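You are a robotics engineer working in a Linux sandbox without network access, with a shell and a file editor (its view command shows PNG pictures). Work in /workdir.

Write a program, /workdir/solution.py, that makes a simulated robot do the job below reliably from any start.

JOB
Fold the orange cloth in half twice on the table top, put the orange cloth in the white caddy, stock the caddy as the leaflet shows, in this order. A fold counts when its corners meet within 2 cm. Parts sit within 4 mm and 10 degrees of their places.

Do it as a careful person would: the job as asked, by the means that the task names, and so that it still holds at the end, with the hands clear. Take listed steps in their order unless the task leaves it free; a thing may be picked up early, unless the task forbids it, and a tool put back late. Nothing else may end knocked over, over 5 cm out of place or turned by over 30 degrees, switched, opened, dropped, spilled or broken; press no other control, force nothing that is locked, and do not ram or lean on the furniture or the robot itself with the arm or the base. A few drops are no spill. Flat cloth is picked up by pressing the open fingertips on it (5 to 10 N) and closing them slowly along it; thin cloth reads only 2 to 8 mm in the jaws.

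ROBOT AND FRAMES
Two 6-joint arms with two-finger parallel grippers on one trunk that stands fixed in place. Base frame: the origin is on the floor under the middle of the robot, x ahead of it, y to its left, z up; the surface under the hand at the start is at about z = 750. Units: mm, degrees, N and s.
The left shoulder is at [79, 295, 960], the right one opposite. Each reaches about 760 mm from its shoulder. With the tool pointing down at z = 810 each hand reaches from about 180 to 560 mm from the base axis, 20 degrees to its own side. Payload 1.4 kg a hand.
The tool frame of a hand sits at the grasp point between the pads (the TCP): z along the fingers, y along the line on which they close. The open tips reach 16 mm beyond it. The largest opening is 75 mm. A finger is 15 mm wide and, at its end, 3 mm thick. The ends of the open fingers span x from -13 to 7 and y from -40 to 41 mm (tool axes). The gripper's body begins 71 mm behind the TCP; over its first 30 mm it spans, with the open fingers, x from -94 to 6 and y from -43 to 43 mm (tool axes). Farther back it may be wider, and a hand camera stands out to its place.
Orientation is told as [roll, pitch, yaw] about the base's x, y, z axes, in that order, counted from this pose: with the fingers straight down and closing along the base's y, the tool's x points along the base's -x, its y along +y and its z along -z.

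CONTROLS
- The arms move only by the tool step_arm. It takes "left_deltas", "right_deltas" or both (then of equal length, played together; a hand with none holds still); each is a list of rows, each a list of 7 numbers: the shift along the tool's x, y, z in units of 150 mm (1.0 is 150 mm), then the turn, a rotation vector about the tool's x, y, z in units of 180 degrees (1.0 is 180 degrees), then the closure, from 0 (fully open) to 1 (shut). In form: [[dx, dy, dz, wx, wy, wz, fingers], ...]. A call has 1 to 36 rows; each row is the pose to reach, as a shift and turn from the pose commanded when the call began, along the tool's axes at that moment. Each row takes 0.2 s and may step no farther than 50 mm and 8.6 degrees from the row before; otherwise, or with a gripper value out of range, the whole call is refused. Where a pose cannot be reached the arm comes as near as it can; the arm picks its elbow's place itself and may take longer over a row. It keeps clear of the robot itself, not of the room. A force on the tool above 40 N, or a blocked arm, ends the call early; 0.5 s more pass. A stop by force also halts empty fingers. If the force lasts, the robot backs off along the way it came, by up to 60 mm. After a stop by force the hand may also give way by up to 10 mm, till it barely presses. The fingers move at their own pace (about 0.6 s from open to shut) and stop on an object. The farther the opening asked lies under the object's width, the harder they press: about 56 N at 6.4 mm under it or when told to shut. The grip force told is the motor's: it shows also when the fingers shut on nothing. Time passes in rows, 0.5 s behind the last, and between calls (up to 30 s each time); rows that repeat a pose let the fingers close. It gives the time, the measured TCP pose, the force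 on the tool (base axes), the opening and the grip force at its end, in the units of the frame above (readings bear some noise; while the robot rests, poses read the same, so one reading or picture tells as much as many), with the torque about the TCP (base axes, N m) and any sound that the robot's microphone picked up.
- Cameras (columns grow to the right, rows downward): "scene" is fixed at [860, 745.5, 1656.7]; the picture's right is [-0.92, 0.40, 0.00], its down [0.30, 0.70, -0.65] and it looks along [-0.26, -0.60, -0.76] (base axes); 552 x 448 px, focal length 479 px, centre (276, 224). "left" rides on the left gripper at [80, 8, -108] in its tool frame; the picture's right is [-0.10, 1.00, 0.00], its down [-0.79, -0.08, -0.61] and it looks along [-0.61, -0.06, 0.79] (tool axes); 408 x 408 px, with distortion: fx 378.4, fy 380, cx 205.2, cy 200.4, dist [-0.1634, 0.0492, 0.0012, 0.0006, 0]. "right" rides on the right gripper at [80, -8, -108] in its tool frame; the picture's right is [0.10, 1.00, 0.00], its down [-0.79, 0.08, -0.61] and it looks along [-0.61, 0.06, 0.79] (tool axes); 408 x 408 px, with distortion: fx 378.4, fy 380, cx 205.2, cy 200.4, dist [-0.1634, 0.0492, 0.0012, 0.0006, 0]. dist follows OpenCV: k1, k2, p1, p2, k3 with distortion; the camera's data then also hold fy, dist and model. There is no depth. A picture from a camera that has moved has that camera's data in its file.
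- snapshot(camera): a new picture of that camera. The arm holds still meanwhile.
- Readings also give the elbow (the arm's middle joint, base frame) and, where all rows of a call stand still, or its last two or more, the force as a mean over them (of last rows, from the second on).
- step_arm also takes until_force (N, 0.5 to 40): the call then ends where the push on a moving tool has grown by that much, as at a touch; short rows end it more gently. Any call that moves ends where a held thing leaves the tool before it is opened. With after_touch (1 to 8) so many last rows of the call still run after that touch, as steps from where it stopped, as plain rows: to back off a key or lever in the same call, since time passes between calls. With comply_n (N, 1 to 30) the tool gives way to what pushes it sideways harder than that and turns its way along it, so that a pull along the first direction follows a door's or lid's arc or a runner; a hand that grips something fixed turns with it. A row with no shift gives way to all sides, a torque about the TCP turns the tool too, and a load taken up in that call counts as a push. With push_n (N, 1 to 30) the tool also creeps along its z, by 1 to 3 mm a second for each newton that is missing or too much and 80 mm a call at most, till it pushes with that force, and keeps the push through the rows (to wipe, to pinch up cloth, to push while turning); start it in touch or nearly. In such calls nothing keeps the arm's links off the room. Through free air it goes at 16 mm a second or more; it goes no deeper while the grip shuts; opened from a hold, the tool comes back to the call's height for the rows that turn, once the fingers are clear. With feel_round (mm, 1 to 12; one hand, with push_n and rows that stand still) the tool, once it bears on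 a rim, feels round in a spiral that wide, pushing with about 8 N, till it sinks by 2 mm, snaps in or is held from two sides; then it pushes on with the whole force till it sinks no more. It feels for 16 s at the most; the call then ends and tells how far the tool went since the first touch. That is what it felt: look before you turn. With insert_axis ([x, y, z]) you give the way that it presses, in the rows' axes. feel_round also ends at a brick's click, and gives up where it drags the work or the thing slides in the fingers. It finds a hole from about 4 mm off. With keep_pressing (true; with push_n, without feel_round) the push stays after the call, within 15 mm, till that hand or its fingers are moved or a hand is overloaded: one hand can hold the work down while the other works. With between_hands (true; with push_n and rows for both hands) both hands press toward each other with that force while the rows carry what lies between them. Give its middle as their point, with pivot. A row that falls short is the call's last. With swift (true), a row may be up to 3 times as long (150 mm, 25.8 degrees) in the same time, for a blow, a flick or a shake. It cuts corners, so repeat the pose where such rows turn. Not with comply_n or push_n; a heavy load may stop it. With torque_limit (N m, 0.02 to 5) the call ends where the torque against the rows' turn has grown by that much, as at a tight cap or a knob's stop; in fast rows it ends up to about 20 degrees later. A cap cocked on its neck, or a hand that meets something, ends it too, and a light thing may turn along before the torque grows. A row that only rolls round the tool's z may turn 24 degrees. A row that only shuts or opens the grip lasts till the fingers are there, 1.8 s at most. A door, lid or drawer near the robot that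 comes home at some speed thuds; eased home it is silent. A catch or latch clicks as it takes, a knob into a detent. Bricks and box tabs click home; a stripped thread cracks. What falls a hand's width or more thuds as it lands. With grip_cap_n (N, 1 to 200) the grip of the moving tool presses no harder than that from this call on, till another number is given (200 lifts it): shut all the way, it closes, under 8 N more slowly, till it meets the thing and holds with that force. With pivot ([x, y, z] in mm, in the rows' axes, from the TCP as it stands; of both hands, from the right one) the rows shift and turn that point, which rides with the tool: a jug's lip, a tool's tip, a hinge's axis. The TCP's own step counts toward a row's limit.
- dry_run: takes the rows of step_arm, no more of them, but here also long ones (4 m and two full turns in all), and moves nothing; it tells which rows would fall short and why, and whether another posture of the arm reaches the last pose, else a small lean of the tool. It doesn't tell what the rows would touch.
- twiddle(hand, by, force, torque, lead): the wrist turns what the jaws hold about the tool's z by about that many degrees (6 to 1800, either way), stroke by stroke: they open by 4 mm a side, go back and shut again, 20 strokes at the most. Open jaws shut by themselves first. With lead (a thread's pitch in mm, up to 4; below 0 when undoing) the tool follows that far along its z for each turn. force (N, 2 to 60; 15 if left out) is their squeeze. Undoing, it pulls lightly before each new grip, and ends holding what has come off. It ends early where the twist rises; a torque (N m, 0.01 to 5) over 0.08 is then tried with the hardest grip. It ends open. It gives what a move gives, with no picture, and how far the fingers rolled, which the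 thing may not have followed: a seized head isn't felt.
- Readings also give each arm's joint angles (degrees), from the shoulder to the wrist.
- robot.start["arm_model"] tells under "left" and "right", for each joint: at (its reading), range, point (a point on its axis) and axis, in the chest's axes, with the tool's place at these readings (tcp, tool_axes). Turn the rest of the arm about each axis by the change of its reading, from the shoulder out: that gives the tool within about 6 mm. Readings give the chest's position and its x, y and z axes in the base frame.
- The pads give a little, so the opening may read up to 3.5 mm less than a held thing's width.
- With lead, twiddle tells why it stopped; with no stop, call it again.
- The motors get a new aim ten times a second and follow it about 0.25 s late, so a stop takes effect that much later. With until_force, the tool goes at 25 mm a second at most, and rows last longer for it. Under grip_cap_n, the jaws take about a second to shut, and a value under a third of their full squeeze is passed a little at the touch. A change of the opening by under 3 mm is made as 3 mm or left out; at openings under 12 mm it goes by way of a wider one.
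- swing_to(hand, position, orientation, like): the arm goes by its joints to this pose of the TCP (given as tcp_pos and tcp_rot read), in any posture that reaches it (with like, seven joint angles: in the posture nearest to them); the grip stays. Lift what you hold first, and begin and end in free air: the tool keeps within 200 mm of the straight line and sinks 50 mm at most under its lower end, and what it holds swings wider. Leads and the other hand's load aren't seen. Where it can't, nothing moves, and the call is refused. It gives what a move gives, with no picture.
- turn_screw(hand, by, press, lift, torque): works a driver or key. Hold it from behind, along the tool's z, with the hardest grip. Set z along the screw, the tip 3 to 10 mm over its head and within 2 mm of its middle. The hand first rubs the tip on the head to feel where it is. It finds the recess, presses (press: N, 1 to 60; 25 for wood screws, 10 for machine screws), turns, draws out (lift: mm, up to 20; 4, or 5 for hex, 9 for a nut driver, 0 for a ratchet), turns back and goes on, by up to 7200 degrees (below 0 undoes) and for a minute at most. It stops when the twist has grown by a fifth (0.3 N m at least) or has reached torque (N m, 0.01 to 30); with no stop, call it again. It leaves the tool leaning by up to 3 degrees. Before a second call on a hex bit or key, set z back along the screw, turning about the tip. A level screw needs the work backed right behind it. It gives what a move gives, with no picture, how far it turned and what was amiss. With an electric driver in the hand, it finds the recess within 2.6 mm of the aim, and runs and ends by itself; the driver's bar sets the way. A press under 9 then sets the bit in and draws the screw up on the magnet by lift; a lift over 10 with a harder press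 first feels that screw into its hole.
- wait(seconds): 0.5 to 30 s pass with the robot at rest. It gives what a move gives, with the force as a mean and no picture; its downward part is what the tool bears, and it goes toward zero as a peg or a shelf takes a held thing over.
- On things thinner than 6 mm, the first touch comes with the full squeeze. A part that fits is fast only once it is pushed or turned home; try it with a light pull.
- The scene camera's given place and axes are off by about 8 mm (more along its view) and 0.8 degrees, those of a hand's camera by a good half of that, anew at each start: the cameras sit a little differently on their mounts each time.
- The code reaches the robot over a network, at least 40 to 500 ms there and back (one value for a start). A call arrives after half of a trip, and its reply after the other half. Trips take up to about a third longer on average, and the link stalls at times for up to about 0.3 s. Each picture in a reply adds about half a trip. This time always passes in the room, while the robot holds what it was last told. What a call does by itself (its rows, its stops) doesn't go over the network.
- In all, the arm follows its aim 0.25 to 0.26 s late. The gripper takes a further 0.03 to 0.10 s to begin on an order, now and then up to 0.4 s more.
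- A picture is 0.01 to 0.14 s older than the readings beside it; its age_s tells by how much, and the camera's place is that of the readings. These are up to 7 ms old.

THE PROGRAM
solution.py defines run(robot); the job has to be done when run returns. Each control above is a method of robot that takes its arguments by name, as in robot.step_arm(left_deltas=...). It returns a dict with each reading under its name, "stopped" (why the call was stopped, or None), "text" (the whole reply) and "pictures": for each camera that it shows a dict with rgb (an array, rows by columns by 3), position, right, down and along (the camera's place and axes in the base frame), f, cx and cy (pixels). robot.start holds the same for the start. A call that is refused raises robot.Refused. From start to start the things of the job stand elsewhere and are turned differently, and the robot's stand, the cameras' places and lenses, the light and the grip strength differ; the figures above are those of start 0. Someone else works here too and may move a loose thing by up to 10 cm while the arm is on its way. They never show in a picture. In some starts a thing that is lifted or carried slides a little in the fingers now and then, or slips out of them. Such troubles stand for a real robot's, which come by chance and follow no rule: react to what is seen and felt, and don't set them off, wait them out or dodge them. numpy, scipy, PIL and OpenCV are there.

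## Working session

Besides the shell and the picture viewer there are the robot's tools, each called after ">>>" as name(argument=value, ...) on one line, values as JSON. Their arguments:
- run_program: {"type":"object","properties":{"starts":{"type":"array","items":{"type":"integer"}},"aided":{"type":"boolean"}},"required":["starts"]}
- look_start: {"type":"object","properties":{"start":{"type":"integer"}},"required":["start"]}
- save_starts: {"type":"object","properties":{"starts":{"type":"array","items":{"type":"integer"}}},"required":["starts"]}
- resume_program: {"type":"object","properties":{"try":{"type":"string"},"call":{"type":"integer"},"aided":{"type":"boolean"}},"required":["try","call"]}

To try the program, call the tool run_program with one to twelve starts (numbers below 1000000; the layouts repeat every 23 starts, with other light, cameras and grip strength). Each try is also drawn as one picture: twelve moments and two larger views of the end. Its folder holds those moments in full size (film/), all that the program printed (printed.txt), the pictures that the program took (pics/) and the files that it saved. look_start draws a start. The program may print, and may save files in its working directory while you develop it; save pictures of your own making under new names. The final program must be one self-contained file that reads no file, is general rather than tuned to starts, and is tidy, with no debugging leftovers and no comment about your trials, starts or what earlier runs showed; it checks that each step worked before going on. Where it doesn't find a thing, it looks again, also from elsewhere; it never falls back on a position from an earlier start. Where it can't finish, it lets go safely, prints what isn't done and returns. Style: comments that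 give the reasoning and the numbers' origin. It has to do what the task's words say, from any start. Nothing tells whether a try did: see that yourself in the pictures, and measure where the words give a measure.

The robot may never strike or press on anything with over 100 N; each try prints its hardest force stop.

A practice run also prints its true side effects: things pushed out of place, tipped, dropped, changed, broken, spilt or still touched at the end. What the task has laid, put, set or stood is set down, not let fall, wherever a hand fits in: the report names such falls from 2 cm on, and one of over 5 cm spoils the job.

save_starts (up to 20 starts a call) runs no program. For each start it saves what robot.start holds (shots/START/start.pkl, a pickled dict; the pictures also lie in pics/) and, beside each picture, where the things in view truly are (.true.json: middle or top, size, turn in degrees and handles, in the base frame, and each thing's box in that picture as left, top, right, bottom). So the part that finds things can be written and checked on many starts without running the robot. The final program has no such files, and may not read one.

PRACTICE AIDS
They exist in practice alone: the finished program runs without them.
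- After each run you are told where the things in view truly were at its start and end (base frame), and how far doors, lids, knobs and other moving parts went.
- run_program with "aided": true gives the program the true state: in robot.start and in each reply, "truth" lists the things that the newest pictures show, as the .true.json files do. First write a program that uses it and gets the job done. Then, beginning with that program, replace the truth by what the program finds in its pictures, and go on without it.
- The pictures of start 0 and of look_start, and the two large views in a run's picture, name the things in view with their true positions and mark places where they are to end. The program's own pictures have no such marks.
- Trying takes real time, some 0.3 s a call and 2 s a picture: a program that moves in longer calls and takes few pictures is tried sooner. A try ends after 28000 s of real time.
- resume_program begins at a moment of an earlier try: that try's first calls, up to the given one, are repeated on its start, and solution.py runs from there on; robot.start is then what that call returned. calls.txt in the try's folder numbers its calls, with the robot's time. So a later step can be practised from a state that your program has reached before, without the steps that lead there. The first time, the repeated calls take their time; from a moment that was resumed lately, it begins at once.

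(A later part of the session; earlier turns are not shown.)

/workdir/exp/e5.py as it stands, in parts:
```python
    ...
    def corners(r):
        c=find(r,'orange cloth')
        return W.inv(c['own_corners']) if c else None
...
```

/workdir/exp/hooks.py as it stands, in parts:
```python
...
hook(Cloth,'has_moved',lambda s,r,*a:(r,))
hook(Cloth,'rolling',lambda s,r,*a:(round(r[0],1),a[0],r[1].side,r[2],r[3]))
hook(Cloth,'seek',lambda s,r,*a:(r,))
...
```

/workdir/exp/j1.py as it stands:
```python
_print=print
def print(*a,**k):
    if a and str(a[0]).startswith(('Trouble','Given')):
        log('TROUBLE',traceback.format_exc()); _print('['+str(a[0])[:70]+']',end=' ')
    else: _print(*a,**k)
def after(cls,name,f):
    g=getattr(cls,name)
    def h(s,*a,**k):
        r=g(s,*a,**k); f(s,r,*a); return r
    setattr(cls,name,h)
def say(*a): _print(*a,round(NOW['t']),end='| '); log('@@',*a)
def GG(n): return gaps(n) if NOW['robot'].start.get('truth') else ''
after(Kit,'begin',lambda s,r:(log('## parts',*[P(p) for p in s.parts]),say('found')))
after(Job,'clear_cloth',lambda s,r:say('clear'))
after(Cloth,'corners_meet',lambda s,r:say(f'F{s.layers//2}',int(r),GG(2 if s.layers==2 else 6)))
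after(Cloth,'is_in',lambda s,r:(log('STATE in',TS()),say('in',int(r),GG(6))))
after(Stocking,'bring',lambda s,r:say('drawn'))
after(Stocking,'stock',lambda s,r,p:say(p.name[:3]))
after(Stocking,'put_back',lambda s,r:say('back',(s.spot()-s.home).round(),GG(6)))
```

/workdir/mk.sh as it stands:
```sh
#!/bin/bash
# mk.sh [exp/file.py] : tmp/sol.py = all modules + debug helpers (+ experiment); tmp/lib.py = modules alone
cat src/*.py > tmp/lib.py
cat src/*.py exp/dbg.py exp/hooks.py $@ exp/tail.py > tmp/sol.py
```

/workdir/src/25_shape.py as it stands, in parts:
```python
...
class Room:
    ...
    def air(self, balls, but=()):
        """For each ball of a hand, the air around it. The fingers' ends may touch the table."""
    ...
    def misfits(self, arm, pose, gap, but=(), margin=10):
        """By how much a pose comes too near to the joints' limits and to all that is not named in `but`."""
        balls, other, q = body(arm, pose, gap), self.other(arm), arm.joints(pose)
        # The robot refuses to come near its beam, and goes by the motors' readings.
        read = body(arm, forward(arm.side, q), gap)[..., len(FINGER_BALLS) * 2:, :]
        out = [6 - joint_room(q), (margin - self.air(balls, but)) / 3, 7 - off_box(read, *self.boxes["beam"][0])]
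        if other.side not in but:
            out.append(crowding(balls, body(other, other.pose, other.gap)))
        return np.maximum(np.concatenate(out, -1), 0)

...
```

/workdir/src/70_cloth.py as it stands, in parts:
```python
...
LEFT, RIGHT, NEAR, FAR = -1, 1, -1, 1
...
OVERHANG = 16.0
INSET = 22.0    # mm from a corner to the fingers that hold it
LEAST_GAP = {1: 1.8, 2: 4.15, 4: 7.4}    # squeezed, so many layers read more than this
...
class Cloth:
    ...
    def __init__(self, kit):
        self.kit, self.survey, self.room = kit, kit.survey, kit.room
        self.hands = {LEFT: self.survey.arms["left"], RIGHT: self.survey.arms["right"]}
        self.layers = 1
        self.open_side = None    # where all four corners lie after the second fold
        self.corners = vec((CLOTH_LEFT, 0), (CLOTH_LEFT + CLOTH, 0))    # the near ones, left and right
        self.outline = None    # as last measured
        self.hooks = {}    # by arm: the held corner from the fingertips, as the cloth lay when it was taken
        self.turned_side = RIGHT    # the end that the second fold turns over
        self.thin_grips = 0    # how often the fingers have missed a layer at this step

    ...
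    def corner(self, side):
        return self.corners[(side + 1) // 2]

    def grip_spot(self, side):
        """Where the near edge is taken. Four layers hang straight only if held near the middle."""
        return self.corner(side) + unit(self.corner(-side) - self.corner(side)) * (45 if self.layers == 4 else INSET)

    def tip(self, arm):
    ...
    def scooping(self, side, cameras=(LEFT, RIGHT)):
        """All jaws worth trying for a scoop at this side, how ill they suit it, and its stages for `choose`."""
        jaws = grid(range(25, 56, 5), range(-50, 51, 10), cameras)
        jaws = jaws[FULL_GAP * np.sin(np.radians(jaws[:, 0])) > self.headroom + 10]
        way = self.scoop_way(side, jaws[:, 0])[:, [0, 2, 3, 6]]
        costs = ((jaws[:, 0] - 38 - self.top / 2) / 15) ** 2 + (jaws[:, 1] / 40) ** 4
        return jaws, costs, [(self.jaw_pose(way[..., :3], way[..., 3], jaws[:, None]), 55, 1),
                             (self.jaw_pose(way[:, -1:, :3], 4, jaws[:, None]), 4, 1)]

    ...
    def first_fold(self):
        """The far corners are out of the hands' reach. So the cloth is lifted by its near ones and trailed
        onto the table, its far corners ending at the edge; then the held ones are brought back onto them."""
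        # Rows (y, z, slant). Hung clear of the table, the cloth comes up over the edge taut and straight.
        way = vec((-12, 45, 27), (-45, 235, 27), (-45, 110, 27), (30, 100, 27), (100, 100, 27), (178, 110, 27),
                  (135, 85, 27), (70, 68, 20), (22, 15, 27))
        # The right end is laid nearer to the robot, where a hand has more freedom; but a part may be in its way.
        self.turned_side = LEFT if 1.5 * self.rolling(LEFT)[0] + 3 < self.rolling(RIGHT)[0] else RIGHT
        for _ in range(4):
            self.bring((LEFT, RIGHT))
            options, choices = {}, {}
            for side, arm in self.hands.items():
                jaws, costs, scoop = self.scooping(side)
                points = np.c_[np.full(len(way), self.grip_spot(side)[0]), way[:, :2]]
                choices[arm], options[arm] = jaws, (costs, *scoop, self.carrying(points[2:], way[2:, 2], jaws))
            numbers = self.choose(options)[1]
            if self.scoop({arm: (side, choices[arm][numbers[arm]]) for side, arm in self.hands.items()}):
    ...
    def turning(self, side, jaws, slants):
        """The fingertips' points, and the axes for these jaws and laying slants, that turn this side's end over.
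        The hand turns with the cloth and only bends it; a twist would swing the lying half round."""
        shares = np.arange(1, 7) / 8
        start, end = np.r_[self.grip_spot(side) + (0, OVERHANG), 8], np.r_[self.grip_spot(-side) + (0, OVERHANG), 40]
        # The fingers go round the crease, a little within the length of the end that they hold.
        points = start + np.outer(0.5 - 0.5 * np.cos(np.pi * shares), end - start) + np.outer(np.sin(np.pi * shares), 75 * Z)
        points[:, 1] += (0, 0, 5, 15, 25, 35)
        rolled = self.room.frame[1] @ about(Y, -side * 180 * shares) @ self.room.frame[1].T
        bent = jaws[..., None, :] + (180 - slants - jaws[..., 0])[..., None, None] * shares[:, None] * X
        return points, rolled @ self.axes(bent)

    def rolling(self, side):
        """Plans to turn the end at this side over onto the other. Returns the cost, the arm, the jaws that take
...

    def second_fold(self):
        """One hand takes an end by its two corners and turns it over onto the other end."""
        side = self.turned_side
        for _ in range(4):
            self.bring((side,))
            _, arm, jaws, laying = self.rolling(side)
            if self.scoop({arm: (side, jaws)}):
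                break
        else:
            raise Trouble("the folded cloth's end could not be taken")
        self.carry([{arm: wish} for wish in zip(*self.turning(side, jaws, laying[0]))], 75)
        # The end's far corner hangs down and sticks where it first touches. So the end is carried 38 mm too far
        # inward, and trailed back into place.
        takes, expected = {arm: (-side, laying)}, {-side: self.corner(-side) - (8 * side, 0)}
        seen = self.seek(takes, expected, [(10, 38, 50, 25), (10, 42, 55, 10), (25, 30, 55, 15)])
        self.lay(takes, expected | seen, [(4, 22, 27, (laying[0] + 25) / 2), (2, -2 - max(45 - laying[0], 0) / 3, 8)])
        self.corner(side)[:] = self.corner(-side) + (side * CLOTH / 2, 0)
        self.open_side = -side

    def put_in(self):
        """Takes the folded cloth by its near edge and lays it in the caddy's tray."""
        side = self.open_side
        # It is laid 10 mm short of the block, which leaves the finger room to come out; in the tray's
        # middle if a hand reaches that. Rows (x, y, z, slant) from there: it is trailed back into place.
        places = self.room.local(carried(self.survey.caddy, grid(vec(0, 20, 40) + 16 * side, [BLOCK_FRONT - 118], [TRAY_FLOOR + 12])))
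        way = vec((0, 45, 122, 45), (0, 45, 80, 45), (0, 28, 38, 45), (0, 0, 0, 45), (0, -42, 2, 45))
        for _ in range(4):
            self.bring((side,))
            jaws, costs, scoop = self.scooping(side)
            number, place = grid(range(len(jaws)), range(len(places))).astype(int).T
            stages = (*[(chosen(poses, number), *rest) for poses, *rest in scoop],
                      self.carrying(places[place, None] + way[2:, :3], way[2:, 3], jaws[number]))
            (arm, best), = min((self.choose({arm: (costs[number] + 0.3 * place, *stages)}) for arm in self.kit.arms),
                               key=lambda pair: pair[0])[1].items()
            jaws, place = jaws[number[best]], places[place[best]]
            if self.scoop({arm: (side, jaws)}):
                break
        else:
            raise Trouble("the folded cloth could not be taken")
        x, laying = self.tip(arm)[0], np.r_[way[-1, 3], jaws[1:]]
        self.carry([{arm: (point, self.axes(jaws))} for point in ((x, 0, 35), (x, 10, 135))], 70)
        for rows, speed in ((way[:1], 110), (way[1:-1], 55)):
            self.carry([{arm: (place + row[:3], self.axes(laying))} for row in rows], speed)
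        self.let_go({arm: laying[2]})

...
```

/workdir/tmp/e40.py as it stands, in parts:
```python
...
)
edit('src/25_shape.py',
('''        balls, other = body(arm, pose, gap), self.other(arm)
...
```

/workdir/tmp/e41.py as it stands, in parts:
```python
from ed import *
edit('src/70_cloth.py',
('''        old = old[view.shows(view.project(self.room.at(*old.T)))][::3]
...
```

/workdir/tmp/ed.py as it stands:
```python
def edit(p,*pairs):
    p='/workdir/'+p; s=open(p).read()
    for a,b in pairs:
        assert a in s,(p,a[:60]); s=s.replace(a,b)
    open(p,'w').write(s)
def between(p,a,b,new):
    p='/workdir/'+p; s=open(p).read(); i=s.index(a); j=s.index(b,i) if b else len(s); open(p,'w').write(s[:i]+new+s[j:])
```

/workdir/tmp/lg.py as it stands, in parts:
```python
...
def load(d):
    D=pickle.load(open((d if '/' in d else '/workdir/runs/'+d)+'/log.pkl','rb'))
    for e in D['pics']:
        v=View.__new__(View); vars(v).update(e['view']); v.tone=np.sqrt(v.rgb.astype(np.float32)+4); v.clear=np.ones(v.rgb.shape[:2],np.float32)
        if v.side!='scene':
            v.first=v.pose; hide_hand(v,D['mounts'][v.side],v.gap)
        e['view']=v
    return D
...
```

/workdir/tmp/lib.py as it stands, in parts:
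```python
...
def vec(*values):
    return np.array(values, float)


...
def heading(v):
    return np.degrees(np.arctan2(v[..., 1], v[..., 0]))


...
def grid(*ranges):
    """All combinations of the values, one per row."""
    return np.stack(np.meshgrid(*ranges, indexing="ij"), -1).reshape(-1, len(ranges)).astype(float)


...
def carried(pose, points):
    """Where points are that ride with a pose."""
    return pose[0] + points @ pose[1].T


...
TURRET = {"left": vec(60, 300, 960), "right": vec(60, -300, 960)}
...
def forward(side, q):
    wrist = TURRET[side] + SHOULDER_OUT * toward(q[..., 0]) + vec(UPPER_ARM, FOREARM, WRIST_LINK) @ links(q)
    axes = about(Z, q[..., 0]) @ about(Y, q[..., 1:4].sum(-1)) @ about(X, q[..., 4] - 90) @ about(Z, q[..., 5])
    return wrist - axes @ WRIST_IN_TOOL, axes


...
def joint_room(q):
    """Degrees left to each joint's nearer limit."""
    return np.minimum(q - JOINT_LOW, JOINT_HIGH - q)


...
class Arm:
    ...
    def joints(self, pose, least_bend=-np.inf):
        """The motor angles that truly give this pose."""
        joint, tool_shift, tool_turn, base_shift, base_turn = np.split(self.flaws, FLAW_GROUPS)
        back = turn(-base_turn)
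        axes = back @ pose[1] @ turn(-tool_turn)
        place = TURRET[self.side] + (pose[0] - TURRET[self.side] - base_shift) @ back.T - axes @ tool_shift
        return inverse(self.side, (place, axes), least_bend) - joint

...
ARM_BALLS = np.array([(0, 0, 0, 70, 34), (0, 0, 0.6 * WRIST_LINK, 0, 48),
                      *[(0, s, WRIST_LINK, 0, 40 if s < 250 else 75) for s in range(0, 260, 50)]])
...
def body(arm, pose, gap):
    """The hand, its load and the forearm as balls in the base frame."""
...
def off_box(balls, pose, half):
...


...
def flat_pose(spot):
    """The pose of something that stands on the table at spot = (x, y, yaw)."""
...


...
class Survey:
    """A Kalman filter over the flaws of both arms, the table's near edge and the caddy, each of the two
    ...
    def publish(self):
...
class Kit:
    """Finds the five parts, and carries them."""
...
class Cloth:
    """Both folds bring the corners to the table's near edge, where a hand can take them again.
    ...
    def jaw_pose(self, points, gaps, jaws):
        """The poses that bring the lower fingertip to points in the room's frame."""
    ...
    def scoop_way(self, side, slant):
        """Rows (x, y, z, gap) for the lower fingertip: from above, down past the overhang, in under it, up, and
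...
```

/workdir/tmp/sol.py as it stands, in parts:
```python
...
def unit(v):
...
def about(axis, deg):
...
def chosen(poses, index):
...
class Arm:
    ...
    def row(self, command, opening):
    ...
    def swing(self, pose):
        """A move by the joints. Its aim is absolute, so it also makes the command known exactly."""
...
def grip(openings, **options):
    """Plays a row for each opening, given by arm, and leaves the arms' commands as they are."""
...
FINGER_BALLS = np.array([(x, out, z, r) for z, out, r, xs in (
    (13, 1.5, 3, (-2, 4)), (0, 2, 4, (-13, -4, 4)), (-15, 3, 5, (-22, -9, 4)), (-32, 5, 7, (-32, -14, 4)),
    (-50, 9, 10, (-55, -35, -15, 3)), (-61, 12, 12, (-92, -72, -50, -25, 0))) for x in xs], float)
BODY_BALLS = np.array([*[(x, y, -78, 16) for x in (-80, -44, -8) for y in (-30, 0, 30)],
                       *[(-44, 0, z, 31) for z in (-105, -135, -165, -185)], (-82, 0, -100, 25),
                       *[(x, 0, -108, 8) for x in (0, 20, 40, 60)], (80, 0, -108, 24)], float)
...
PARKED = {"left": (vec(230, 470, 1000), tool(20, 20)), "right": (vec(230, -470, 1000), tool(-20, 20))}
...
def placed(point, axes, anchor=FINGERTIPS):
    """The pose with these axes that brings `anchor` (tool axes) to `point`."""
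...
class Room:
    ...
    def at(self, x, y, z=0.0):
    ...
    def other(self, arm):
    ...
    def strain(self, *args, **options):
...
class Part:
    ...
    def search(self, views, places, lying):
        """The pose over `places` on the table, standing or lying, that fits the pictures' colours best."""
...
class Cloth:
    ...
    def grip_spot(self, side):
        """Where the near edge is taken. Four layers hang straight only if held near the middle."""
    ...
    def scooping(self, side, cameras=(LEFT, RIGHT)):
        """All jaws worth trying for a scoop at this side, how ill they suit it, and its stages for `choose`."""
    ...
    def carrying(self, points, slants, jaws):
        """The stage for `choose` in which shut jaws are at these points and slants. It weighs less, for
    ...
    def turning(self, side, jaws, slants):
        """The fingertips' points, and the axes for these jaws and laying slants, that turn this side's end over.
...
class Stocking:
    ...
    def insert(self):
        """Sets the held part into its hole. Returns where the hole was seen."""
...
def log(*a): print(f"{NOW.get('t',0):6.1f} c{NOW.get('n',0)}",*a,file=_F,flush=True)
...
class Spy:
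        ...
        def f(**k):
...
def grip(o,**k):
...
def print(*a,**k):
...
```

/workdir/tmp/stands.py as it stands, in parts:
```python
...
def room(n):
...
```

```bash
cd /workdir && cat > tmp/st.py <<'EOF'
import pickle,numpy as np,sys,json
exec(open('/workdir/tmp/lib.py').read())
np.set_printoptions(suppress=True,precision=0,linewidth=200)
def frame(n):
    T=json.load(open(f'/workdir/shots/{n}/pics/000_scene.true.json'))['things']
    c=next(t for t in T if t['name']=='white caddy' and 'top' in t); f=flat_pose(vec(*c['top'][:2],c['yaw'])); return carried(f,-170*Y),f[1]
if __name__=='__main__':
  for n in (0,1,3,4,5,16,6,13):
    F=frame(n); print(n,'origin',F[0],'yaw',heading(F[1][:,0]).round(),'L',carried(F,vec(142,0,0)),'R',carried(F,vec(388,0,0)),'turrets',*[((t-F[0])@F[1]) for t in TURRET.values()])
EOF
python tmp/st.py
```

```text
0 origin [603. 401. 750.] yaw -135.0 L [502. 301. 750.] R [328. 127. 750.] turrets [ 455. -312.  210.] [880. 112. 210.]
1 origin [603. 330. 750.] yaw -135.0 L [502. 230. 750.] R [328.  56. 750.] turrets [ 405. -362.  210.] [829.  62. 210.]
3 origin [603. 259. 750.] yaw -135.0 L [502. 159. 750.] R [328. -15. 750.] turrets [ 355. -413.  210.] [779.  12. 210.]
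4 origin [568. 295. 750.] yaw -135.0 L [467. 195. 750.] R [293.  21. 750.] turrets [ 356. -362.  210.] [780.  62. 210.]
5 origin [639. 436. 750.] yaw -135.0 L [538. 336. 750.] R [364. 162. 750.] turrets [ 506. -313.  210.] [930. 111. 210.]
16 origin [568. 224. 750.] yaw -135.0 L [467. 124. 750.] R [293. -50. 750.] turrets [ 305. -413.  210.] [730.  12. 210.]
6 origin [343. 210. 750.] yaw -90.0 L [343.  68. 750.] R [ 343. -178.  750.] turrets [ -90. -283.  210.] [ 510. -283.  210.]Traceback (most recent call last):
  File "/workdir/tmp/st.py", line 9, in <module>
    F=frame(n); print(n,'origin',F[0],'yaw',heading(F[1][:,0]).round(),'L',carried(F,vec(142,0,0)),'R',carried(F,vec(388,0,0)),'turrets',*[((t-F[0])@F[1]) for t in TURRET.values()])
  File "/workdir/tmp/st.py", line 6, in frame
    c=next(t for t in T if t['name']=='white caddy' and 'top' in t); f=flat_pose(vec(*c['top'][:2],c['yaw'])); return carried(f,-170*Y),f[1]
StopIteration
```

```bash
cd /workdir && cat > tmp/bd2.py <<'EOF'
import pickle,numpy as np,sys
exec(open('/workdir/tmp/lib.py').read())
np.set_printoptions(suppress=True,precision=0,linewidth=200)
def setup(run,pic):
    E=pickle.load(open(f'runs/{run}/log.pkl','rb')); e=E['pics'][pic]
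    class R0: start=pickle.load(open(f'/workdir/shots/{int(run.split("start")[1])%23}/start.pkl','rb'))
    S=Survey(R0); S.x=e['x']; S.room.frame=e['frame']; S.publish(); K=Kit(S); C=Cloth(K); C.layers=2; C.corners=vec((141,-4),(387,-18)); S.room.boxes.pop('unknown',None)
    return S,C
if __name__=='__main__':
  for run,pic in (('039_start2442',29),('039_start2456',30)):
    S,C=setup(run,pic); a=S.arms['left']; print(run,list(S.room.boxes))
    for jaws in grid((25,30,35),(-20,-10,0,10,20),(-1,)):
        w=C.scoop_way(1,jaws[0]); P=C.jaw_pose(w[:,:3],w[:,3],np.tile(jaws,(7,1)))
        q=a.joints(P); B=body(a,forward('left',q),60); cb=off_box(B,*S.room.boxes['beam'][0]); nb=B.shape[1]-len(ARM_BALLS)
        L=[C.jaw_pose(vec(164,10,20),0,vec(s,-jaws[1]+7,1)) for s in (30,40,50,60,70)]
        print(jaws,'beam',cb.min(1),cb[2].argmin()-nb,'room',joint_room(q).min(0),'lay rooms',[round(joint_room(a.joints(l)).min()) for l in L])
EOF
python tmp/bd2.py; grep -h "robot's body" runs/039_start24{42,56}/log.txt | cut -c1-330 | head -4
```

```text
039_start2442 ['beam', 'table', 'caddy']
[ 25. -20.  -1.] beam [-0. -0. -0. 15. 16.  8. 11.] -28 room [73. 83. 46. 70. 61. 52.] lay rooms [47, 40, 33, 25, 17]
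[ 25. -10.  -1.] beam [ 3.  0.  0. 17. 17.  9. 12.] -28 room [78. 88. 40. 75. 72. 47.] lay rooms [54, 47, 39, 32, 25]
[25.  0. -1.] beam [18.  3.  3. 20. 20. 12. 15.] -28 room [83. 92. 36. 77. 84. 41.] lay rooms [62, 54, 48, 40, 26]
[25. 10. -1.] beam [32.  9.  9. 26. 26. 18. 21.] -28 room [89. 94. 34. 78. 79. 36.] lay rooms [53, 45, 39, 33, 10]
[25. 20. -1.] beam [46. 18. 18. 34. 35. 27. 30.] -28 room [96. 94. 34. 77. 66. 30.] lay rooms [46, 38, 31, 20, -2]
[ 30. -20.  -1.] beam [ -2.  -5. -11.   5.   4.   1.   4.] -9 room [72. 83. 41. 77. 59. 53.] lay rooms [47, 40, 33, 25, 17]
[ 30. -10.  -1.] beam [-1. -3. -3. 13. 10.  4.  7.] -28 room [77. 88. 35. 74. 70. 47.] lay rooms [54, 47, 39, 32, 25]
[30.  0. -1.] beam [13. -1. -1. 16. 13.  6.  9.] -28 room [82. 92. 31. 70. 83. 41.] lay rooms [62, 54, 48, 40, 26]
[30. 10. -1.] beam [27.  4.  4. 21. 18. 12. 15.] -28 room [89. 92. 29. 68. 80. 36.] lay rooms [53, 45, 39, 33, 10]
[30. 20. -1.] beam [39. 12. 12. 29. 26. 19. 23.] -28 room [96. 92. 29. 69. 66. 30.] lay rooms [46, 38, 31, 20, -2]
[ 35. -20.  -1.] beam [ -4. -11. -20.  -7.  -8. -10.  -7.] -9 room [71. 82. 37. 71. 57. 53.] lay rooms [47, 40, 33, 25, 17]
[ 35. -10.  -1.] beam [-5. -6. -8.  9.  4. -1.  2.] -6 room [76. 87. 31. 63. 68. 47.] lay rooms [54, 47, 39, 32, 25]
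[35.  0. -1.] beam [ 8. -5. -5. 12.  7.  2.  5.] -28 room [82. 91. 26. 58. 81. 42.] lay rooms [62, 54, 48, 40, 26]
[35. 10. -1.] beam [21. -0. -0. 16. 11.  6.  9.] -28 room [89. 89. 23. 56. 81. 36.] lay rooms [53, 45, 39, 33, 10]
[35. 20. -1.] beam [32.  7.  7. 23. 18. 13. 17.] -28 room [96. 89. 23. 57. 66. 30.] lay rooms [46, 38, 31, 20, -2]
039_start2456 ['beam', 'table', 'caddy']
[ 25. -20.  -1.] beam [-3. -4. -4. 12. 13.  5.  8.] -6 room [72. 83. 46. 71. 61. 52.] lay rooms [48, 41, 33, 25, 18]
[ 25. -10.  -1.] beam [ 3. -2. -2. 14. 14.  6.  9.] -28 room [76. 89. 40. 75. 71. 47.] lay rooms [55, 47, 40, 32, 25]
[25.  0. -1.] beam [19.  1.  1. 18. 18. 10. 13.] -28 room [82. 92. 36. 78. 83. 41.] lay rooms [61, 53, 47, 41, 24]
[25. 10. -1.] beam [33.  8.  8. 24. 24. 16. 19.] -28 room [88. 94. 34. 77. 80. 36.] lay rooms [52, 44, 38, 31, 9]
[25. 20. -1.] beam [46. 17. 16. 33. 33. 25. 28.] -28 room [95. 94. 34. 78. 67. 30.] lay rooms [45, 37, 31, 19, -4]
[ 30. -20.  -1.] beam [ -5.  -9. -14.   2.   1.  -3.   1.] -9 room [71. 83. 41. 78. 58. 53.] lay rooms [48, 41, 33, 25, 18]
[ 30. -10.  -1.] beam [-0. -6. -6. 11.  8.  1.  5.] -28 room [76. 88. 35. 73. 69. 47.] lay rooms [55, 47, 40, 32, 25]
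[30.  0. -1.] beam [14. -3. -3. 14. 10.  4.  7.] -28 room [81. 92. 31. 68. 82. 41.] lay rooms [61, 53, 47, 41, 24]
[30. 10. -1.] beam [28.  3.  3. 19. 16. 10. 13.] -28 room [88. 91. 28. 66. 81. 36.] lay rooms [52, 44, 38, 31, 9]
[30. 20. -1.] beam [40. 11. 11. 27. 24. 18. 21.] -28 room [95. 91. 28. 67. 67. 30.] lay rooms [45, 37, 31, 19, -4]
[ 35. -20.  -1.] beam [ -8. -15. -24.  -8. -11. -11.  -8.] -9 room [70. 83. 37. 70. 56. 53.] lay rooms [48, 41, 33, 25, 18]
[ 35. -10.  -1.] beam [ -4.  -9. -12.   5.  -0.  -5.  -2.] -6 room [74. 88. 30. 62. 67. 47.] lay rooms [55, 47, 40, 32, 25]
[35.  0. -1.] beam [10. -7. -7. 10.  4. -1.  3.] -28 room [80. 91. 26. 57. 80. 41.] lay rooms [61, 53, 47, 41, 24]
[35. 10. -1.] beam [23. -2. -2. 14.  9.  4.  7.] -28 room [88. 89. 23. 55. 81. 36.] lay rooms [52, 44, 38, 31, 9]
[35. 20. -1.] beam [34.  5.  5. 22. 17. 12. 15.] -28 room [95. 89. 23. 55. 67. 30.] lay rooms [45, 37, 31, 19, -4]
 208.3 c96   go l 15 [363.1  -5.   83.7] e [-1.3  3.3  5. ] [0.7 0.5 0.5] F [-0.1 -0.2  0.7] gap 74.8 out of reach left hand out of reach, approached as far as the arm can: row 15 (row 15: the arm would meet the robot's body; short by 9.0 mm and 0.0 degrees)
 211.6 c98   go l 4 [362.4  -7.2  80.4] e [-2.3  5.2  1.9] [1.2 0.9 0.4] F [-0.4 -0.3  0.9] gap 74.8 out of reach left hand out of reach, approached as far as the arm can: row 4 (row 4: the arm would meet the robot's body; short by 9.0 mm and 0.0 degrees)
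 219.6 c101   go l 14 [363.9  -9.8  84.2] e [-4.7  6.1  5.8] [2.  1.5 0.4] F [ 1.  -0.4  1.6] gap 74.8 out of reach left hand out of reach, approached as far as the arm can: row 13 (row 13: the arm would meet the robot's body; short by 9.0 mm and 0.0 degrees)
 223.1 c103   go l 4 [362.5  -6.1  81.3] e [-1.3  4.7  2.7] [1.3 0.8 0.9] F [-0.3 -0.7  0. ] gap 74.8 out of reach left hand out of reach, approached as far as the arm can: row 4 (row 4: the arm would meet the robot's body; short by 9.0 mm and 0.0 degrees)
```

```bash
cd /workdir && cat > tmp/bd3.py <<'EOF'
import sys; sys.path.insert(0,'/workdir/tmp')
from bd2 import *
def breakdown(S,C,side,n=14,filt=lambda j:True):
    jaws, costs, scoop = C.scooping(side, (-side,))
    number, slants = grid(range(len(jaws)), range(30, 71, 10)).astype(int).T
    skew = heading(C.corners[1] - C.corners[0])
    laying = np.c_[slants, -jaws[number, 1] - 2 * skew, -jaws[number, 2]]
    costs = costs[number] + ((70 - slants) / 20) ** 2
    points = np.r_[C.grip_spot(-side), C.top] + vec((0, 18, 8), (0, -20, 8), (0, 52, 50))
    over, axes = C.turning(side, jaws[number], slants)
    stages = (*[(chosen(poses, number), *rest) for poses, *rest in scoop], (placed(C.room.at(*over.T), axes), 8, 0.3),
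                  C.carrying(points, np.c_[slants, slants, 0 * slants + 25], laying))
    for arm in C.kit.arms:
        cols=[costs]; R=[]
        for poses,gap,w in stages:
            rooms = joint_room(arm.joints(poses)); R.append(rooms)
            cols+= [w*(np.maximum(20 - rooms, 0) ** 2 / 500 + np.maximum(6 - rooms, 0) ** 2).sum((1, 2)), w*S.room.strain(arm,poses,gap,(S.room.other(arm).side,)).sum(1)/3]
        cols=np.array(cols).T; tot=cols.sum(1)
        for i in [i for i in np.argsort(tot) if filt(jaws[number[i]])][:n]:
            if tot[i]<2000: print(arm.side,side,jaws[number[i]],laying[i],round(tot[i]),cols[i],'turn rooms',R[2][i].min(1),R[2][i].min(0).argmin(),'lay',R[3][i].min(1),R[3][i].min(0).argmin(),'scoop',R[0][i].min().round(),R[0][i].min(0).argmin())
if __name__=='__main__':
    S,C=setup('039_start2442',29); breakdown(S,C,1,10); breakdown(S,C,1,6,lambda j:j[1]>=10)
    S,C=setup('039_start2451',31); breakdown(S,C,1,8); C.corners=vec((141,-18),(387,-4)); breakdown(S,C,-1,8)
EOF
python tmp/bd3.py
```

```text
left 1 [ 30. -10.  -1.] [60. 17.  1.] 99 [ 1.  0. 53.  0. 35.  8.  2.  0.  0.] turn rooms [22. 15. 13.  4.  1. 13.] 3 lay [32. 30. 48.] 4 scoop 35.0 2
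left 1 [ 30. -10.  -1.] [50. 17.  1.] 104 [ 2.  0. 53.  0. 35. 11.  4.  0.  0.] turn rooms [21. 13. 11.  0.  4. 22.] 3 lay [40. 38. 48.] 4 scoop 35.0 2
left 1 [ 30. -10.  -1.] [70. 17.  1.] 111 [ 1.  0. 53.  0. 35. 17.  6.  0.  0.] turn rooms [23. 17. 16.  9. -1.  3.] 3 lay [25. 22. 48.] 4 scoop 35.0 2
left 1 [ 30. -10.  -1.] [40. 17.  1.] 123 [ 3.  0. 53.  0. 35. 24.  8.  0.  0.] turn rooms [20. 11.  7. -3.  8. 29.] 3 lay [47. 46. 48.] 4 scoop 35.0 2
left 1 [ 30. -10.  -1.] [30. 17.  1.] 160 [ 5.  0. 53.  0. 35. 51. 17.  0.  0.] turn rooms [19. 10. -0. -5. 12. 30.] 3 lay [54. 54. 48.] 3 scoop 35.0 2
left 1 [ 35. -10.  -1.] [60. 17.  1.] 373 [  1.   0. 236.   0. 125.   9.   3.   0.   0.] turn rooms [19. 12. 11.  2.  2. 14.] 3 lay [32. 30. 48.] 4 scoop 31.0 2
left 1 [ 35. -10.  -1.] [70. 17.  1.] 378 [  0.   0. 236.   0. 125.  13.   4.   0.   0.] turn rooms [20. 14. 14.  7. -0.  5.] 3 lay [25. 22. 48.] 4 scoop 31.0 2
left 1 [ 35. -10.  -1.] [50. 17.  1.] 384 [  1.   0. 236.   0. 125.  17.   6.   0.   0.] turn rooms [18. 11.  8. -1.  5. 24.] 3 lay [40. 38. 48.] 4 scoop 31.0 2
left 1 [ 35. -10.  -1.] [40. 17.  1.] 416 [  3.   0. 236.   0. 125.  40.  13.   0.   0.] turn rooms [17.  9.  1. -4.  9. 29.] 3 lay [47. 46. 48.] 4 scoop 31.0 2
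left 1 [ 30. -20.  -1.] [70. 27.  1.] 433 [  1.   0. 262.   0. 171.   0.   0.   0.   0.] turn rooms [28. 20. 20. 24. 30. 31.] 2 lay [17. 16. 35.] 4 scoop 41.0 2
left 1 [ 30. -40.  -1.] [40. 47.  1.] 99 [ 4.  0.  4.  0.  3.  0. 73.  0. 14.] turn rooms [25. 10.  5. 10. 21. 36.] 2 lay [22. 21. 14.] 3 scoop 41.0 4
left 1 [ 30. -40.  -1.] [30. 47.  1.] 104 [ 6.  0.  4.  0.  3.  1. 78.  0. 11.] turn rooms [25. 10.  5.  9. 20. 36.] 2 lay [21. 21. 14.] 3 scoop 41.0 4
left 1 [ 30. -40.  -1.] [50. 47.  1.] 106 [ 3.  0.  4.  0.  3.  0. 78.  0. 17.] turn rooms [26. 11.  7. 11. 22. 37.] 2 lay [21. 19. 14.] 3 scoop 41.0 4
left 1 [ 35. -40.  -1.] [50. 47.  1.] 109 [ 2.  0.  5.  0.  3.  0. 82.  0. 17.] turn rooms [25. 10.  6. 11. 22. 37.] 2 lay [21. 19. 14.] 3 scoop 38.0 4
left 1 [ 35. -40.  -1.] [40. 47.  1.] 110 [ 4.  0.  5.  0.  3.  1. 84.  0. 14.] turn rooms [24. 10.  5.  9. 20. 36.] 2 lay [22. 21. 14.] 3 scoop 38.0 4
left 1 [ 30. -40.  -1.] [60. 47.  1.] 120 [ 2.  0.  4.  0.  3.  0. 90.  0. 21.] turn rooms [26. 12.  8. 13. 24. 33.] 2 lay [17. 14. 14.] 3 scoop 41.0 4
left 1 [ 35. -40.  -1.] [60. 47.  1.] 121 [ 2.  0.  5.  0.  3.  0. 91.  0. 21.] turn rooms [25. 11.  7. 12. 24. 34.] 2 lay [17. 14. 14.] 3 scoop 38.0 4
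left 1 [ 30. -40.  -1.] [70. 47.  1.] 121 [ 2.  0.  4.  0.  3.  0. 86.  1. 26.] turn rooms [26. 13.  9. 16. 27. 27.] 2 lay [ 8.  6. 14.] 3 scoop 41.0 4
left -1 [30. 40.  1.] [ 30. -47.  -1.] 113 [ 6.  0.  6.  0.  3.  0. 87.  0. 11.] turn rooms [47. 29. 15.  9. 10. 19.] 2 lay [39. 42. 38.] 3 scoop 22.0 3
left -1 [35. 40.  1.] [ 30. -47.  -1.] 136 [  5.   0.   5.   0.   3.   0. 111.   0.  11.] turn rooms [44. 30. 16.  9. 11. 20.] 2 lay [39. 42. 38.] 3 scoop 23.0 3
left -1 [30. 40.  1.] [ 40. -47.  -1.] 139 [ 4.  0.  6.  0.  3.  0. 78.  0. 49.] turn rooms [48. 29. 15.  8.  9. 17.] 2 lay [33. 36. 38.] 4 scoop 22.0 3
left -1 [35. 40.  1.] [ 40. -47.  -1.] 152 [ 4.  0.  5.  0.  3.  0. 92.  0. 49.] turn rooms [45. 29. 15.  8.  9. 18.] 2 lay [33. 36. 38.] 4 scoop 23.0 3
left -1 [40. 40.  1.] [ 30. -47.  -1.] 182 [  5.   0.   3.   0.   3.   0. 159.   0.  11.] turn rooms [41. 30. 16. 10. 11. 20.] 2 lay [39. 42. 38.] 3 scoop 23.0 3
left -1 [40. 40.  1.] [ 40. -47.  -1.] 182 [  3.   0.   3.   0.   3.   0. 124.   0.  49.] turn rooms [42. 30. 16.  9. 10. 18.] 2 lay [33. 36. 38.] 4 scoop 23.0 3
left -1 [45. 40.  1.] [ 40. -47.  -1.] 245 [  3.   0.   3.   0.   3.   0. 186.   0.  49.] turn rooms [39. 30. 16.  9. 10. 18.] 2 lay [33. 36. 38.] 4 scoop 23.0 3
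left -1 [45. 40.  1.] [ 30. -47.  -1.] 258 [  5.   0.   3.   0.   3.   0. 236.   0.  11.] turn rooms [38. 31. 17. 11. 12. 20.] 2 lay [39. 42. 38.] 3 scoop 23.0 3
```

```bash
cd /workdir && cat exp/tail.py && cat > exp/b1.py <<'EOF'
import re
def run(robot):
    S=Survey(robot); K=Kit(S); C=Cloth(K); a=S.arms['left']; R=S.room
    R.frame=(vec(568,295,750),about(Z,-135)); R.boxes.pop('unknown'); C.layers=2; C.corners=vec((141,-4),(387,-18))
    S.arms['right'].swing(PARKED['right'])
    a.swing(C.jaw_pose(vec(330,-30,170),75,vec(30,0,-1)))
    for gap in (75,30):
      grip({a:[gap]*3})
      for jaws in (vec(30,-10,-1),vec(30,10,-1),vec(30,-30,-1),vec(40,-10,-1),vec(30,0,1),vec(30,-20,1)):
        for z in (60,20,-15):
            P=[C.jaw_pose(vec(x,-34,z),gap,jaws) for x in np.r_[290,np.arange(320,460,4)]]
            r=robot.dry_run(left_deltas=[a.row(p,gap) for p in P]); m=re.search(r'row (\d+)[^\n]*body',r['text'])
            if m is None: print(gap,jaws,z,'none',r['text'][:60].replace('\n',' ')); continue
            i=int(re.search(r'(\d+)',r['text'][max(0,r['text'].index('body')-60):])[1]) if 0 else int(re.findall(r'rows? (\d+)',r['text'])[0])-1
            B=body(a,P[i],gap); cb=off_box(B,*R.boxes['beam'][0]); nf=2*len(FINGER_BALLS); nb=len(B)-len(ARM_BALLS)
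            print(gap,jaws,z,'x',316+4*i,'fing',cb[:nf].min().round(),'body',cb[nf:nb].min().round(),BODY_BALLS[cb[nf:nb].argmin()],'arm',cb[nb:].min().round())
    print(r['text'][:400])
EOF
./mk.sh exp/b1.py; cp tmp/sol.py solution.py
```

```text
_run=run
def run(robot):
    try: _run(Spy(robot))
    except Exception as e:
        log(traceback.format_exc()); print('CRASH',repr(e)[:200])
    finally: save()
```

>>> run_program(starts=[4], aided=true)

```text
start 4: the program ran to its end; ended at 12 s after 40 calls; force stops 0; side effects: none; picture: runs/040_start4/film.png
truly, at the start (base frame, mm): orange cloth middle [479.0, -25.0, 754.0], its own corners [[483.0, 149.0, 754.0], [305.0, -25.0, 753.0], [487.0, -190.0, 753.0], [639.0, -36.0, 753.0]], 97% lying open; white caddy top [688.0, 175.0, 754.0], turned -135.0 degrees; sealed blue spray middle [271.0, -231.0, 814.0], turned -171.0 degrees; small refill bottle middle [380.0, -70.0, 771.0], turned 67.0 degrees; small water bottle middle [293.0, -160.0, 800.0], turned -35.0 degrees; orange funnel middle [374.0, -209.0, 787.0], turned -44.0 degrees; neck brush middle [328.0, -256.0, 812.0], turned -44.0 degrees; kit board middle [308.0, -184.0, 769.0], turned -134.0 degrees; wiping cloth middle [394.0, -378.0, 760.0], its own corners [[404.0, -325.0, 753.0], [512.0, -354.0, 753.0], [445.0, -422.0, 760.0], [262.0, -370.0, 767.0]], 65% lying open; sponge middle [545.0, -205.0, 766.0]; small funnel middle [629.0, -113.0, 784.0], turned -45.0 degrees; black spray button middle [705.0, -207.0, 863.0], slid to -0.0 (shut 0.0, open 6.0); label middle [599.0, -369.0, 751.0], turned -45.0 degrees; sprayer middle [705.0, -207.0, 806.0], turned -5.0 degrees; label middle [623.0, -344.0, 751.0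], turned -45.0 degrees
truly, at the end (base frame, mm): orange cloth middle [479.0, -25.0, 754.0], its own corners [[483.0, 149.0, 754.0], [305.0, -25.0, 753.0], [487.0, -190.0, 753.0], [639.0, -36.0, 753.0]], 97% lying open; white caddy top [688.0, 175.0, 754.0], turned -135.0 degrees; sealed blue spray middle [271.0, -231.0, 814.0], turned -171.0 degrees; small refill bottle middle [380.0, -70.0, 771.0], turned 67.0 degrees; small water bottle middle [293.0, -160.0, 800.0], turned -35.0 degrees; orange funnel middle [374.0, -209.0, 787.0], turned -44.0 degrees; neck brush middle [328.0, -256.0, 812.0], turned -44.0 degrees; wiping cloth middle [394.0, -378.0, 760.0], its own corners [[404.0, -325.0, 753.0], [512.0, -354.0, 753.0], [445.0, -422.0, 760.0], [262.0, -370.0, 767.0]], 65% lying open; kit board middle [308.0, -184.0, 769.0], turned -134.0 degrees; bottle carton lid middle [533.0, -563.0, 878.0], turned to -0.0 degrees (shut 0.0, open 150.0); bottle carton middle [541.0, -555.0, 814.0], turned -45.0 degrees; sponge middle [545.0, -205.0, 766.0]; small funnel middle [629.0, -113.0, 784.0], turned -45.0 degrees
truly, parts that move: black spray button slides from 0 (shut) to 6 (open) mm: -0 at the start, -0 to -0 on the way, -0 at the end; bottle carton lid turns from 0 (shut) to 150 (open) degrees: -0 at the start, -0 to -0 on the way, -0 at the end
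1.] -15 x 372 fing -13.0 body -15.0 [ -82.    0. -100.   25.] arm 21.0
75 [30.  0.  1.] 60 none left hand would fall short: row 1, 2, 3, 4, 5, 6, 7, 8, 9, 1
75 [30.  0.  1.] 20 none left hand would fall short: row 1, 2, 3, 4, 5, 6, 7, 8, 9, 1
75 [30.  0.  1.] -15 none left hand would fall short: row 1, 2, 3, 4, 5, 6, 7, 8, 9, 1
75 [ 30. -20.   1.] 60 none left hand would fall short: row 1, 2, 3, 4, 5, 6, 7, 8, 9, 1
75 [ 30. -20.   1.] 20 none left hand would fall short: row 1, 2, 3, 4, 5, 6, 7, 8, 9, 1
75 [ 30. -20.   1.] -15 none left hand would fall short: row 1, 2, 3, 4, 5, 6, 7, 8, 9, 1
30 [ 30. -10.  -1.] 60 x 380 fing -13.0 body -4.0 [-80. -30. -78.  16.] arm 100.0
30 [ 30. -10.  -1.] 20 x 376 fing -10.0 body -16.0 [-80. -30. -78.  16.] arm 60.0
30 [ 30. -10.  -1.] -15 x 376 fing -10.0 body -19.0 [ -82.    0. -100.   25.] arm 25.0
30 [30. 10. -1.] 60 x 440 fing 2.0 body 16.0 [-44. -30. -78.  16.] arm 112.0
30 [30. 10. -1.] 20 x 392 fing -14.0 body -15.0 [-80. -30. -78.  16.] arm 73.0
30 [30. 10. -1.] -15 x 392 fing -14.0 body -15.0 [-80. -30. -78.  16.] arm 38.0
30 [ 30. -30.  -1.] 60 x 372 fing -3.0 body -15.0 [-80. -30. -78.  16.] arm 56.0
30 [ 30. -30.  -1.] 20 x 348 fing 14.0 body -12.0 [ -44.    0. -135.   31.] arm 22.0
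30 [ 30. -30.  -1.] -15 x 320 fing 34.0 body -17.0 [ -44.    0. -165.   31.] arm -4.0
30 [ 40. -10.  -1.] 60 x 368 fing -10.0 body -14.0 [-80. -30. -78.  16.] arm 81.0
30 [ 40. -10.  -1.] 20 x 360 fing -4.0 body -19.0 [ -82.    0. -100.   25.] arm 41.0
30 [ 40. -10.  -1.] -15 x 336 fing 13.0 body -11.0 [ -44.    0. -165.   31.] arm 5.0
30 [30.  0.  1.] 60 none left hand would fall short: row 1, 2, 3, 4, 5, 6, 7, 8, 9, 1
30 [30.  0.  1.] 20 none left hand would fall short: row 1, 2, 3, 4, 5, 6, 7, 8, 9, 1
30 [30.  0.  1.] -15 none left hand would fall short: row 1, 2, 3, 4, 5, 6, 7, 8, 9, 1
30 [ 30. -20.   1.] 60 none left hand would fall short: row 1, 2, 3, 4, 5, 6, 7, 8, 9, 1
30 [ 30. -20.   1.] 20 none left hand would fall short: row 1, 2, 3, 4, 5, 6, 7, 8, 9, 1
30 [ 30. -20.   1.] -15 none left hand would fall short: row 1, 2, 3, 4, 5, 6, 7, 8, 9, 1
left hand would fall short: row 1, 2, 3, 4, 5, 6, 7, 8, 9, 10, 11, 12, 13, 14, 15, 16, 17, 18, 19, 20, 21, 22, 23, 24, 25, 26, 27, 28, 29, 30, 31, 32, 33, 34, 35, 36 (row 1: joint 6 at its end (1 is at the shoulder); short by 171.0 mm and 149.0 degrees; no clear posture reaches the last pose from here; it does with the tool turned by [-1.0, 30.0, -4.0] degrees about the base axes)
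```

```bash
cd /workdir && head -13 runs/040_start4/printed.txt
```

```text
75 [ 30. -10.  -1.] 60 x 380 fing -13.0 body 10.0 [-80. -30. -78.  16.] arm 111.0
75 [ 30. -10.  -1.] 20 x 380 fing -13.0 body -5.0 [-80. -30. -78.  16.] arm 71.0
75 [ 30. -10.  -1.] -15 x 396 fing -24.0 body -19.0 [ -82.    0. -100.   25.] arm 37.0
75 [30. 10. -1.] 60 x 440 fing 2.0 body 28.0 [-44. -30. -78.  16.] arm 123.0
75 [30. 10. -1.] 20 x 392 fing -14.0 body 1.0 [-80. -30. -78.  16.] arm 86.0
75 [30. 10. -1.] -15 x 392 fing -14.0 body -1.0 [-80. -30. -78.  16.] arm 52.0
75 [ 30. -30.  -1.] 60 x 384 fing -12.0 body -10.0 [-80. -30. -78.  16.] arm 67.0
75 [ 30. -30.  -1.] 20 x 384 fing -12.0 body -16.0 [ -82.    0. -100.   25.] arm 27.0
75 [ 30. -30.  -1.] -15 x 340 fing 21.0 body -13.0 [ -44.    0. -165.   31.] arm 8.0
75 [ 40. -10.  -1.] 60 x 372 fing -13.0 body 3.0 [-80. -30. -78.  16.] arm 96.0
75 [ 40. -10.  -1.] 20 x 372 fing -13.0 body -9.0 [ -82.    0. -100.   25.] arm 56.0
75 [ 40. -10.  -1.] -15 x 372 fing -13.0 body -15.0 [ -82.    0. -100.   25.] arm 21.0
75 [30.  0.  1.] 60 none left hand would fall short: row 1, 2, 3, 4, 5, 6, 7, 8, 9, 1
```

```bash
cd /workdir/tmp && cat > e42.py <<'EOF'
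from ed import *
edit('src/25_shape.py',
('''        read = body(arm, forward(arm.side, q), gap)[..., len(FINGER_BALLS) * 2:, :]
        out = [6 - joint_room(q), (margin - self.air(balls, but)) / 3, 7 - off_box(read, *self.boxes["beam"][0])]
''','''        beam = off_box(body(arm, forward(arm.side, q), gap), *self.boxes["beam"][0]).min(-1, keepdims=True)
        out = [6 - joint_room(q), (margin - self.air(balls, but)) / 3, 2 * (3 - beam)]
'''))
edit('src/70_cloth.py',
('''        self.thin_grips = 0    # how''','''        self.inset = INSET
        self.thin_grips = 0    # how'''),
('''        """Where the near edge is taken. Four layers hang straight only if held near the middle."""
        return self.corner(side) + unit(self.corner(-side) - self.corner(side)) * (45 if self.layers == 4 else INSET)
''','''        return self.corner(side) + unit(self.corner(-side) - self.corner(side)) * self.inset
'''),
('INSET = 22.0    # mm from a corner to the fingers that hold it','INSET = 22.0    # mm from a corner to the fingers that hold it, as a rule'),
('''        way = self.scoop_way(side, jaws[:, 0])[:, [0, 2, 3, 6]]
''','''        way = self.scoop_way(side, jaws[:, 0])[:, [0, 2, 3, 6]]
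'''),
('''        return jaws, costs, [(self.jaw_pose(way[..., :3], way[..., 3], jaws[:, None]), 55, 1),
''','''        return jaws, costs, [(self.jaw_pose(way[:, :3, :3], 70, jaws[:, None]), 70, 1),
                             (self.jaw_pose(way[:, -1:, :3], 30, jaws[:, None]), 30, 1),
'''),
('''        way = self.scoop_way(side, jaws[:, 0])[:, [0, 2, 3, 6]]
''','''        way = self.scoop_way(side, jaws[:, 0])[:, [0, 2, 3, 6], :3]
'''),
('way[:, :3, :3], 70','way[:, :3], 70'),('way[:, -1:, :3], 30','way[:, 3:], 30'),('way[:, -1:, :3], 4,','way[:, 3:], 4,'),
('''        self.turned_side = LEFT if 1.5 * self.rolling(LEFT)[0] + 3 < self.rolling(RIGHT)[0] else RIGHT
''','''        self.layers = 2
        self.turned_side = LEFT if 1.5 * self.plan_turn(LEFT)[0] + 3 < self.plan_turn(RIGHT)[0] else RIGHT
        self.layers, self.inset = 1, INSET
'''),
('np.sin(np.pi * shares), 75 * Z)','np.sin(np.pi * shares), (97 - self.inset) * Z)'),
('''    def second_fold(self):''','''    def plan_turn(self, side):
        """Where the robot's body or a part is in the hand's way, the end is taken farther from its corner."""
        plans = {}
        for inset in (INSET, INSET + 9, INSET + 18):
            self.inset = inset
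            plans[inset] = self.rolling(side)
        self.inset = min(plans, key=lambda inset: plans[inset][0] * (1 + (inset - INSET) / 40) + (inset - INSET) / 2)
        return plans[self.inset]

    def second_fold(self):'''),
('_, arm, jaws, laying = self.rolling(side)','_, arm, jaws, laying = self.plan_turn(side)'),
('''        side = self.open_side
''','''        side, self.inset = self.open_side, 45    # four layers hang straight only if held near the middle
'''),
)
EOF
python e42.py; cd ..; sed -i "s/^hook(Cloth,'rolling',lambda s,r,\*a:(round(r\[0\],1),/hook(Cloth,'plan_turn',lambda s,r,*a:(s.inset,round(r[0],1),/" exp/hooks.py;  ./mk.sh exp/j1.py; (time python fake.py 0 1 3 4 5 16 6 13) 2>&1 | cut -c1-100| tail -20; grep -h "plan_turn" tmp/fk/log.txt
```

```text
found 13| clear 38| s 2.7 2.7 s 5.4 s 10.8 in 0 [242, 246, 248, 216, 338, 334] 260| drawn 283| spr 3
0 time 524 cpu 16.6
found 14| clear 36| s 2.7 2.7 s 5.4 s 10.8 in 0 [243, 246, 249, 216, 339, 335] 244| drawn 268| spr 2
1 time 502 cpu 15.7
found 12| clear 12| s 2.7 2.7 s 5.4 s 10.8 in 0 [242, 246, 249, 216, 338, 334] 231| drawn 255| spr 3
3 time 476 cpu 16.8
found 13| clear 40| s 2.7 2.7 s 5.4 s 10.8 in 0 [242, 246, 249, 216, 339, 334] 254| drawn 288| spr 3
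4 time 510 cpu 16.1
found 12| clear 42| s 2.7 2.7 s 5.4 s 10.8 in 0 [243, 245, 249, 215, 338, 334] 263| drawn 299| spr 3
5 time 472 cpu 16.9
found 15| clear 91| s 2.7 2.7 s 5.4 s 10.8 in 0 [243, 246, 248, 216, 339, 335] 299| drawn 323| spr 3
16 time 579 cpu 23.4
found 14| clear 41| s 2.7 2.7 s 5.4 s 10.8 in 0 [242, 245, 248, 216, 338, 335] 248| drawn 272| spr 3
6 time 437 cpu 16.1
found 14| clear 42| s 2.7 2.7 s 5.4 s 10.8 in 0 [242, 246, 248, 216, 339, 334] 273| drawn 297| spr 3
13 time 484 cpu 17.1

real	2m23.799s
user	2m11.535s
sys	0m8.140s
  37.6 c22 ## plan_turn 22.0 2.6 -1 left [45. 10.  1.] [ 40. -10.  -1.] 2.5s
  37.6 c22 ## plan_turn 22.0 0.5 1 left [ 35. -10.  -1.] [70. 10.  1.] 2.4s
 167.5 c95 ## plan_turn 22.0 0.6 1 left [ 35. -10.  -1.] [70. 17.  1.] 2.6s
  36.2 c325 ## plan_turn 22.0 2.4 -1 left [45. 10.  1.] [ 40. -10.  -1.] 2.6s
  36.2 c325 ## plan_turn 22.0 0.1 1 left [ 40. -10.  -1.] [70. 10.  1.] 2.6s
 155.7 c398 ## plan_turn 22.0 0.1 1 left [ 40. -10.  -1.] [70. 17.  1.] 2.6s
  12.2 c610 ## plan_turn 22.0 2.4 -1 left [45. 10.  1.] [ 40. -10.  -1.] 2.6s
  12.2 c610 ## plan_turn 22.0 0.2 1 left [ 40. -10.  -1.] [70. 10.  1.] 2.5s
 144.3 c683 ## plan_turn 22.0 0.2 1 left [ 40. -10.  -1.] [70. 17.  1.] 2.5s
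  40.4 c901 ## plan_turn 40.0 42.6 -1 left [45. 20.  1.] [ 30. -20.  -1.] 2.7s
  40.4 c901 ## plan_turn 31.0 10.0 1 left [ 30. -10.  -1.] [60. 10.  1.] 2.4s
 164.9 c974 ## plan_turn 31.0 13.8 1 left [ 30. -10.  -1.] [60. 17.  1.] 2.7s
  41.5 c1203 ## plan_turn 22.0 2.5 -1 left [45. 20.  1.] [ 40. -20.  -1.] 2.5s
  41.5 c1203 ## plan_turn 22.0 0.6 1 left [ 40. -10.  -1.] [70. 10.  1.] 2.5s
 172.8 c1276 ## plan_turn 31.0 0.9 1 left [ 40. -10.  -1.] [70. 17.  1.] 2.4s
  90.9 c1516 ## plan_turn 40.0 22.7 -1 left [35. 10.  1.] [ 30. -10.  -1.] 2.6s
  90.9 c1516 ## plan_turn 31.0 6.4 1 left [ 30. -10.  -1.] [50. 10.  1.] 2.7s
 206.2 c1589 ## plan_turn 31.0 8.8 1 left [ 30. -10.  -1.] [50. 17.  1.] 2.7s
  40.9 c1826 ## plan_turn 22.0 4.2 -1 right [45. 20.  1.] [ 30. -20.  -1.] 2.8s
  40.9 c1826 ## plan_turn 22.0 3.9 1 right [ 35. -10.  -1.] [40. 10.  1.] 2.6s
 160.2 c1899 ## plan_turn 22.0 4.0 1 right [ 35. -10.  -1.] [40. 17.  1.] 2.6s
  42.4 c2098 ## plan_turn 22.0 211.9 -1 left [30. 40.  1.] [ 30. -40.  -1.] 2.6s
  42.4 c2098 ## plan_turn 22.0 119.5 1 left [ 30. -40.  -1.] [70. 40.  1.] 2.6s
 183.0 c2172 ## plan_turn 22.0 241.1 1 left [ 30. -40.  -1.] [40. 47.  1.] 2.8s
```

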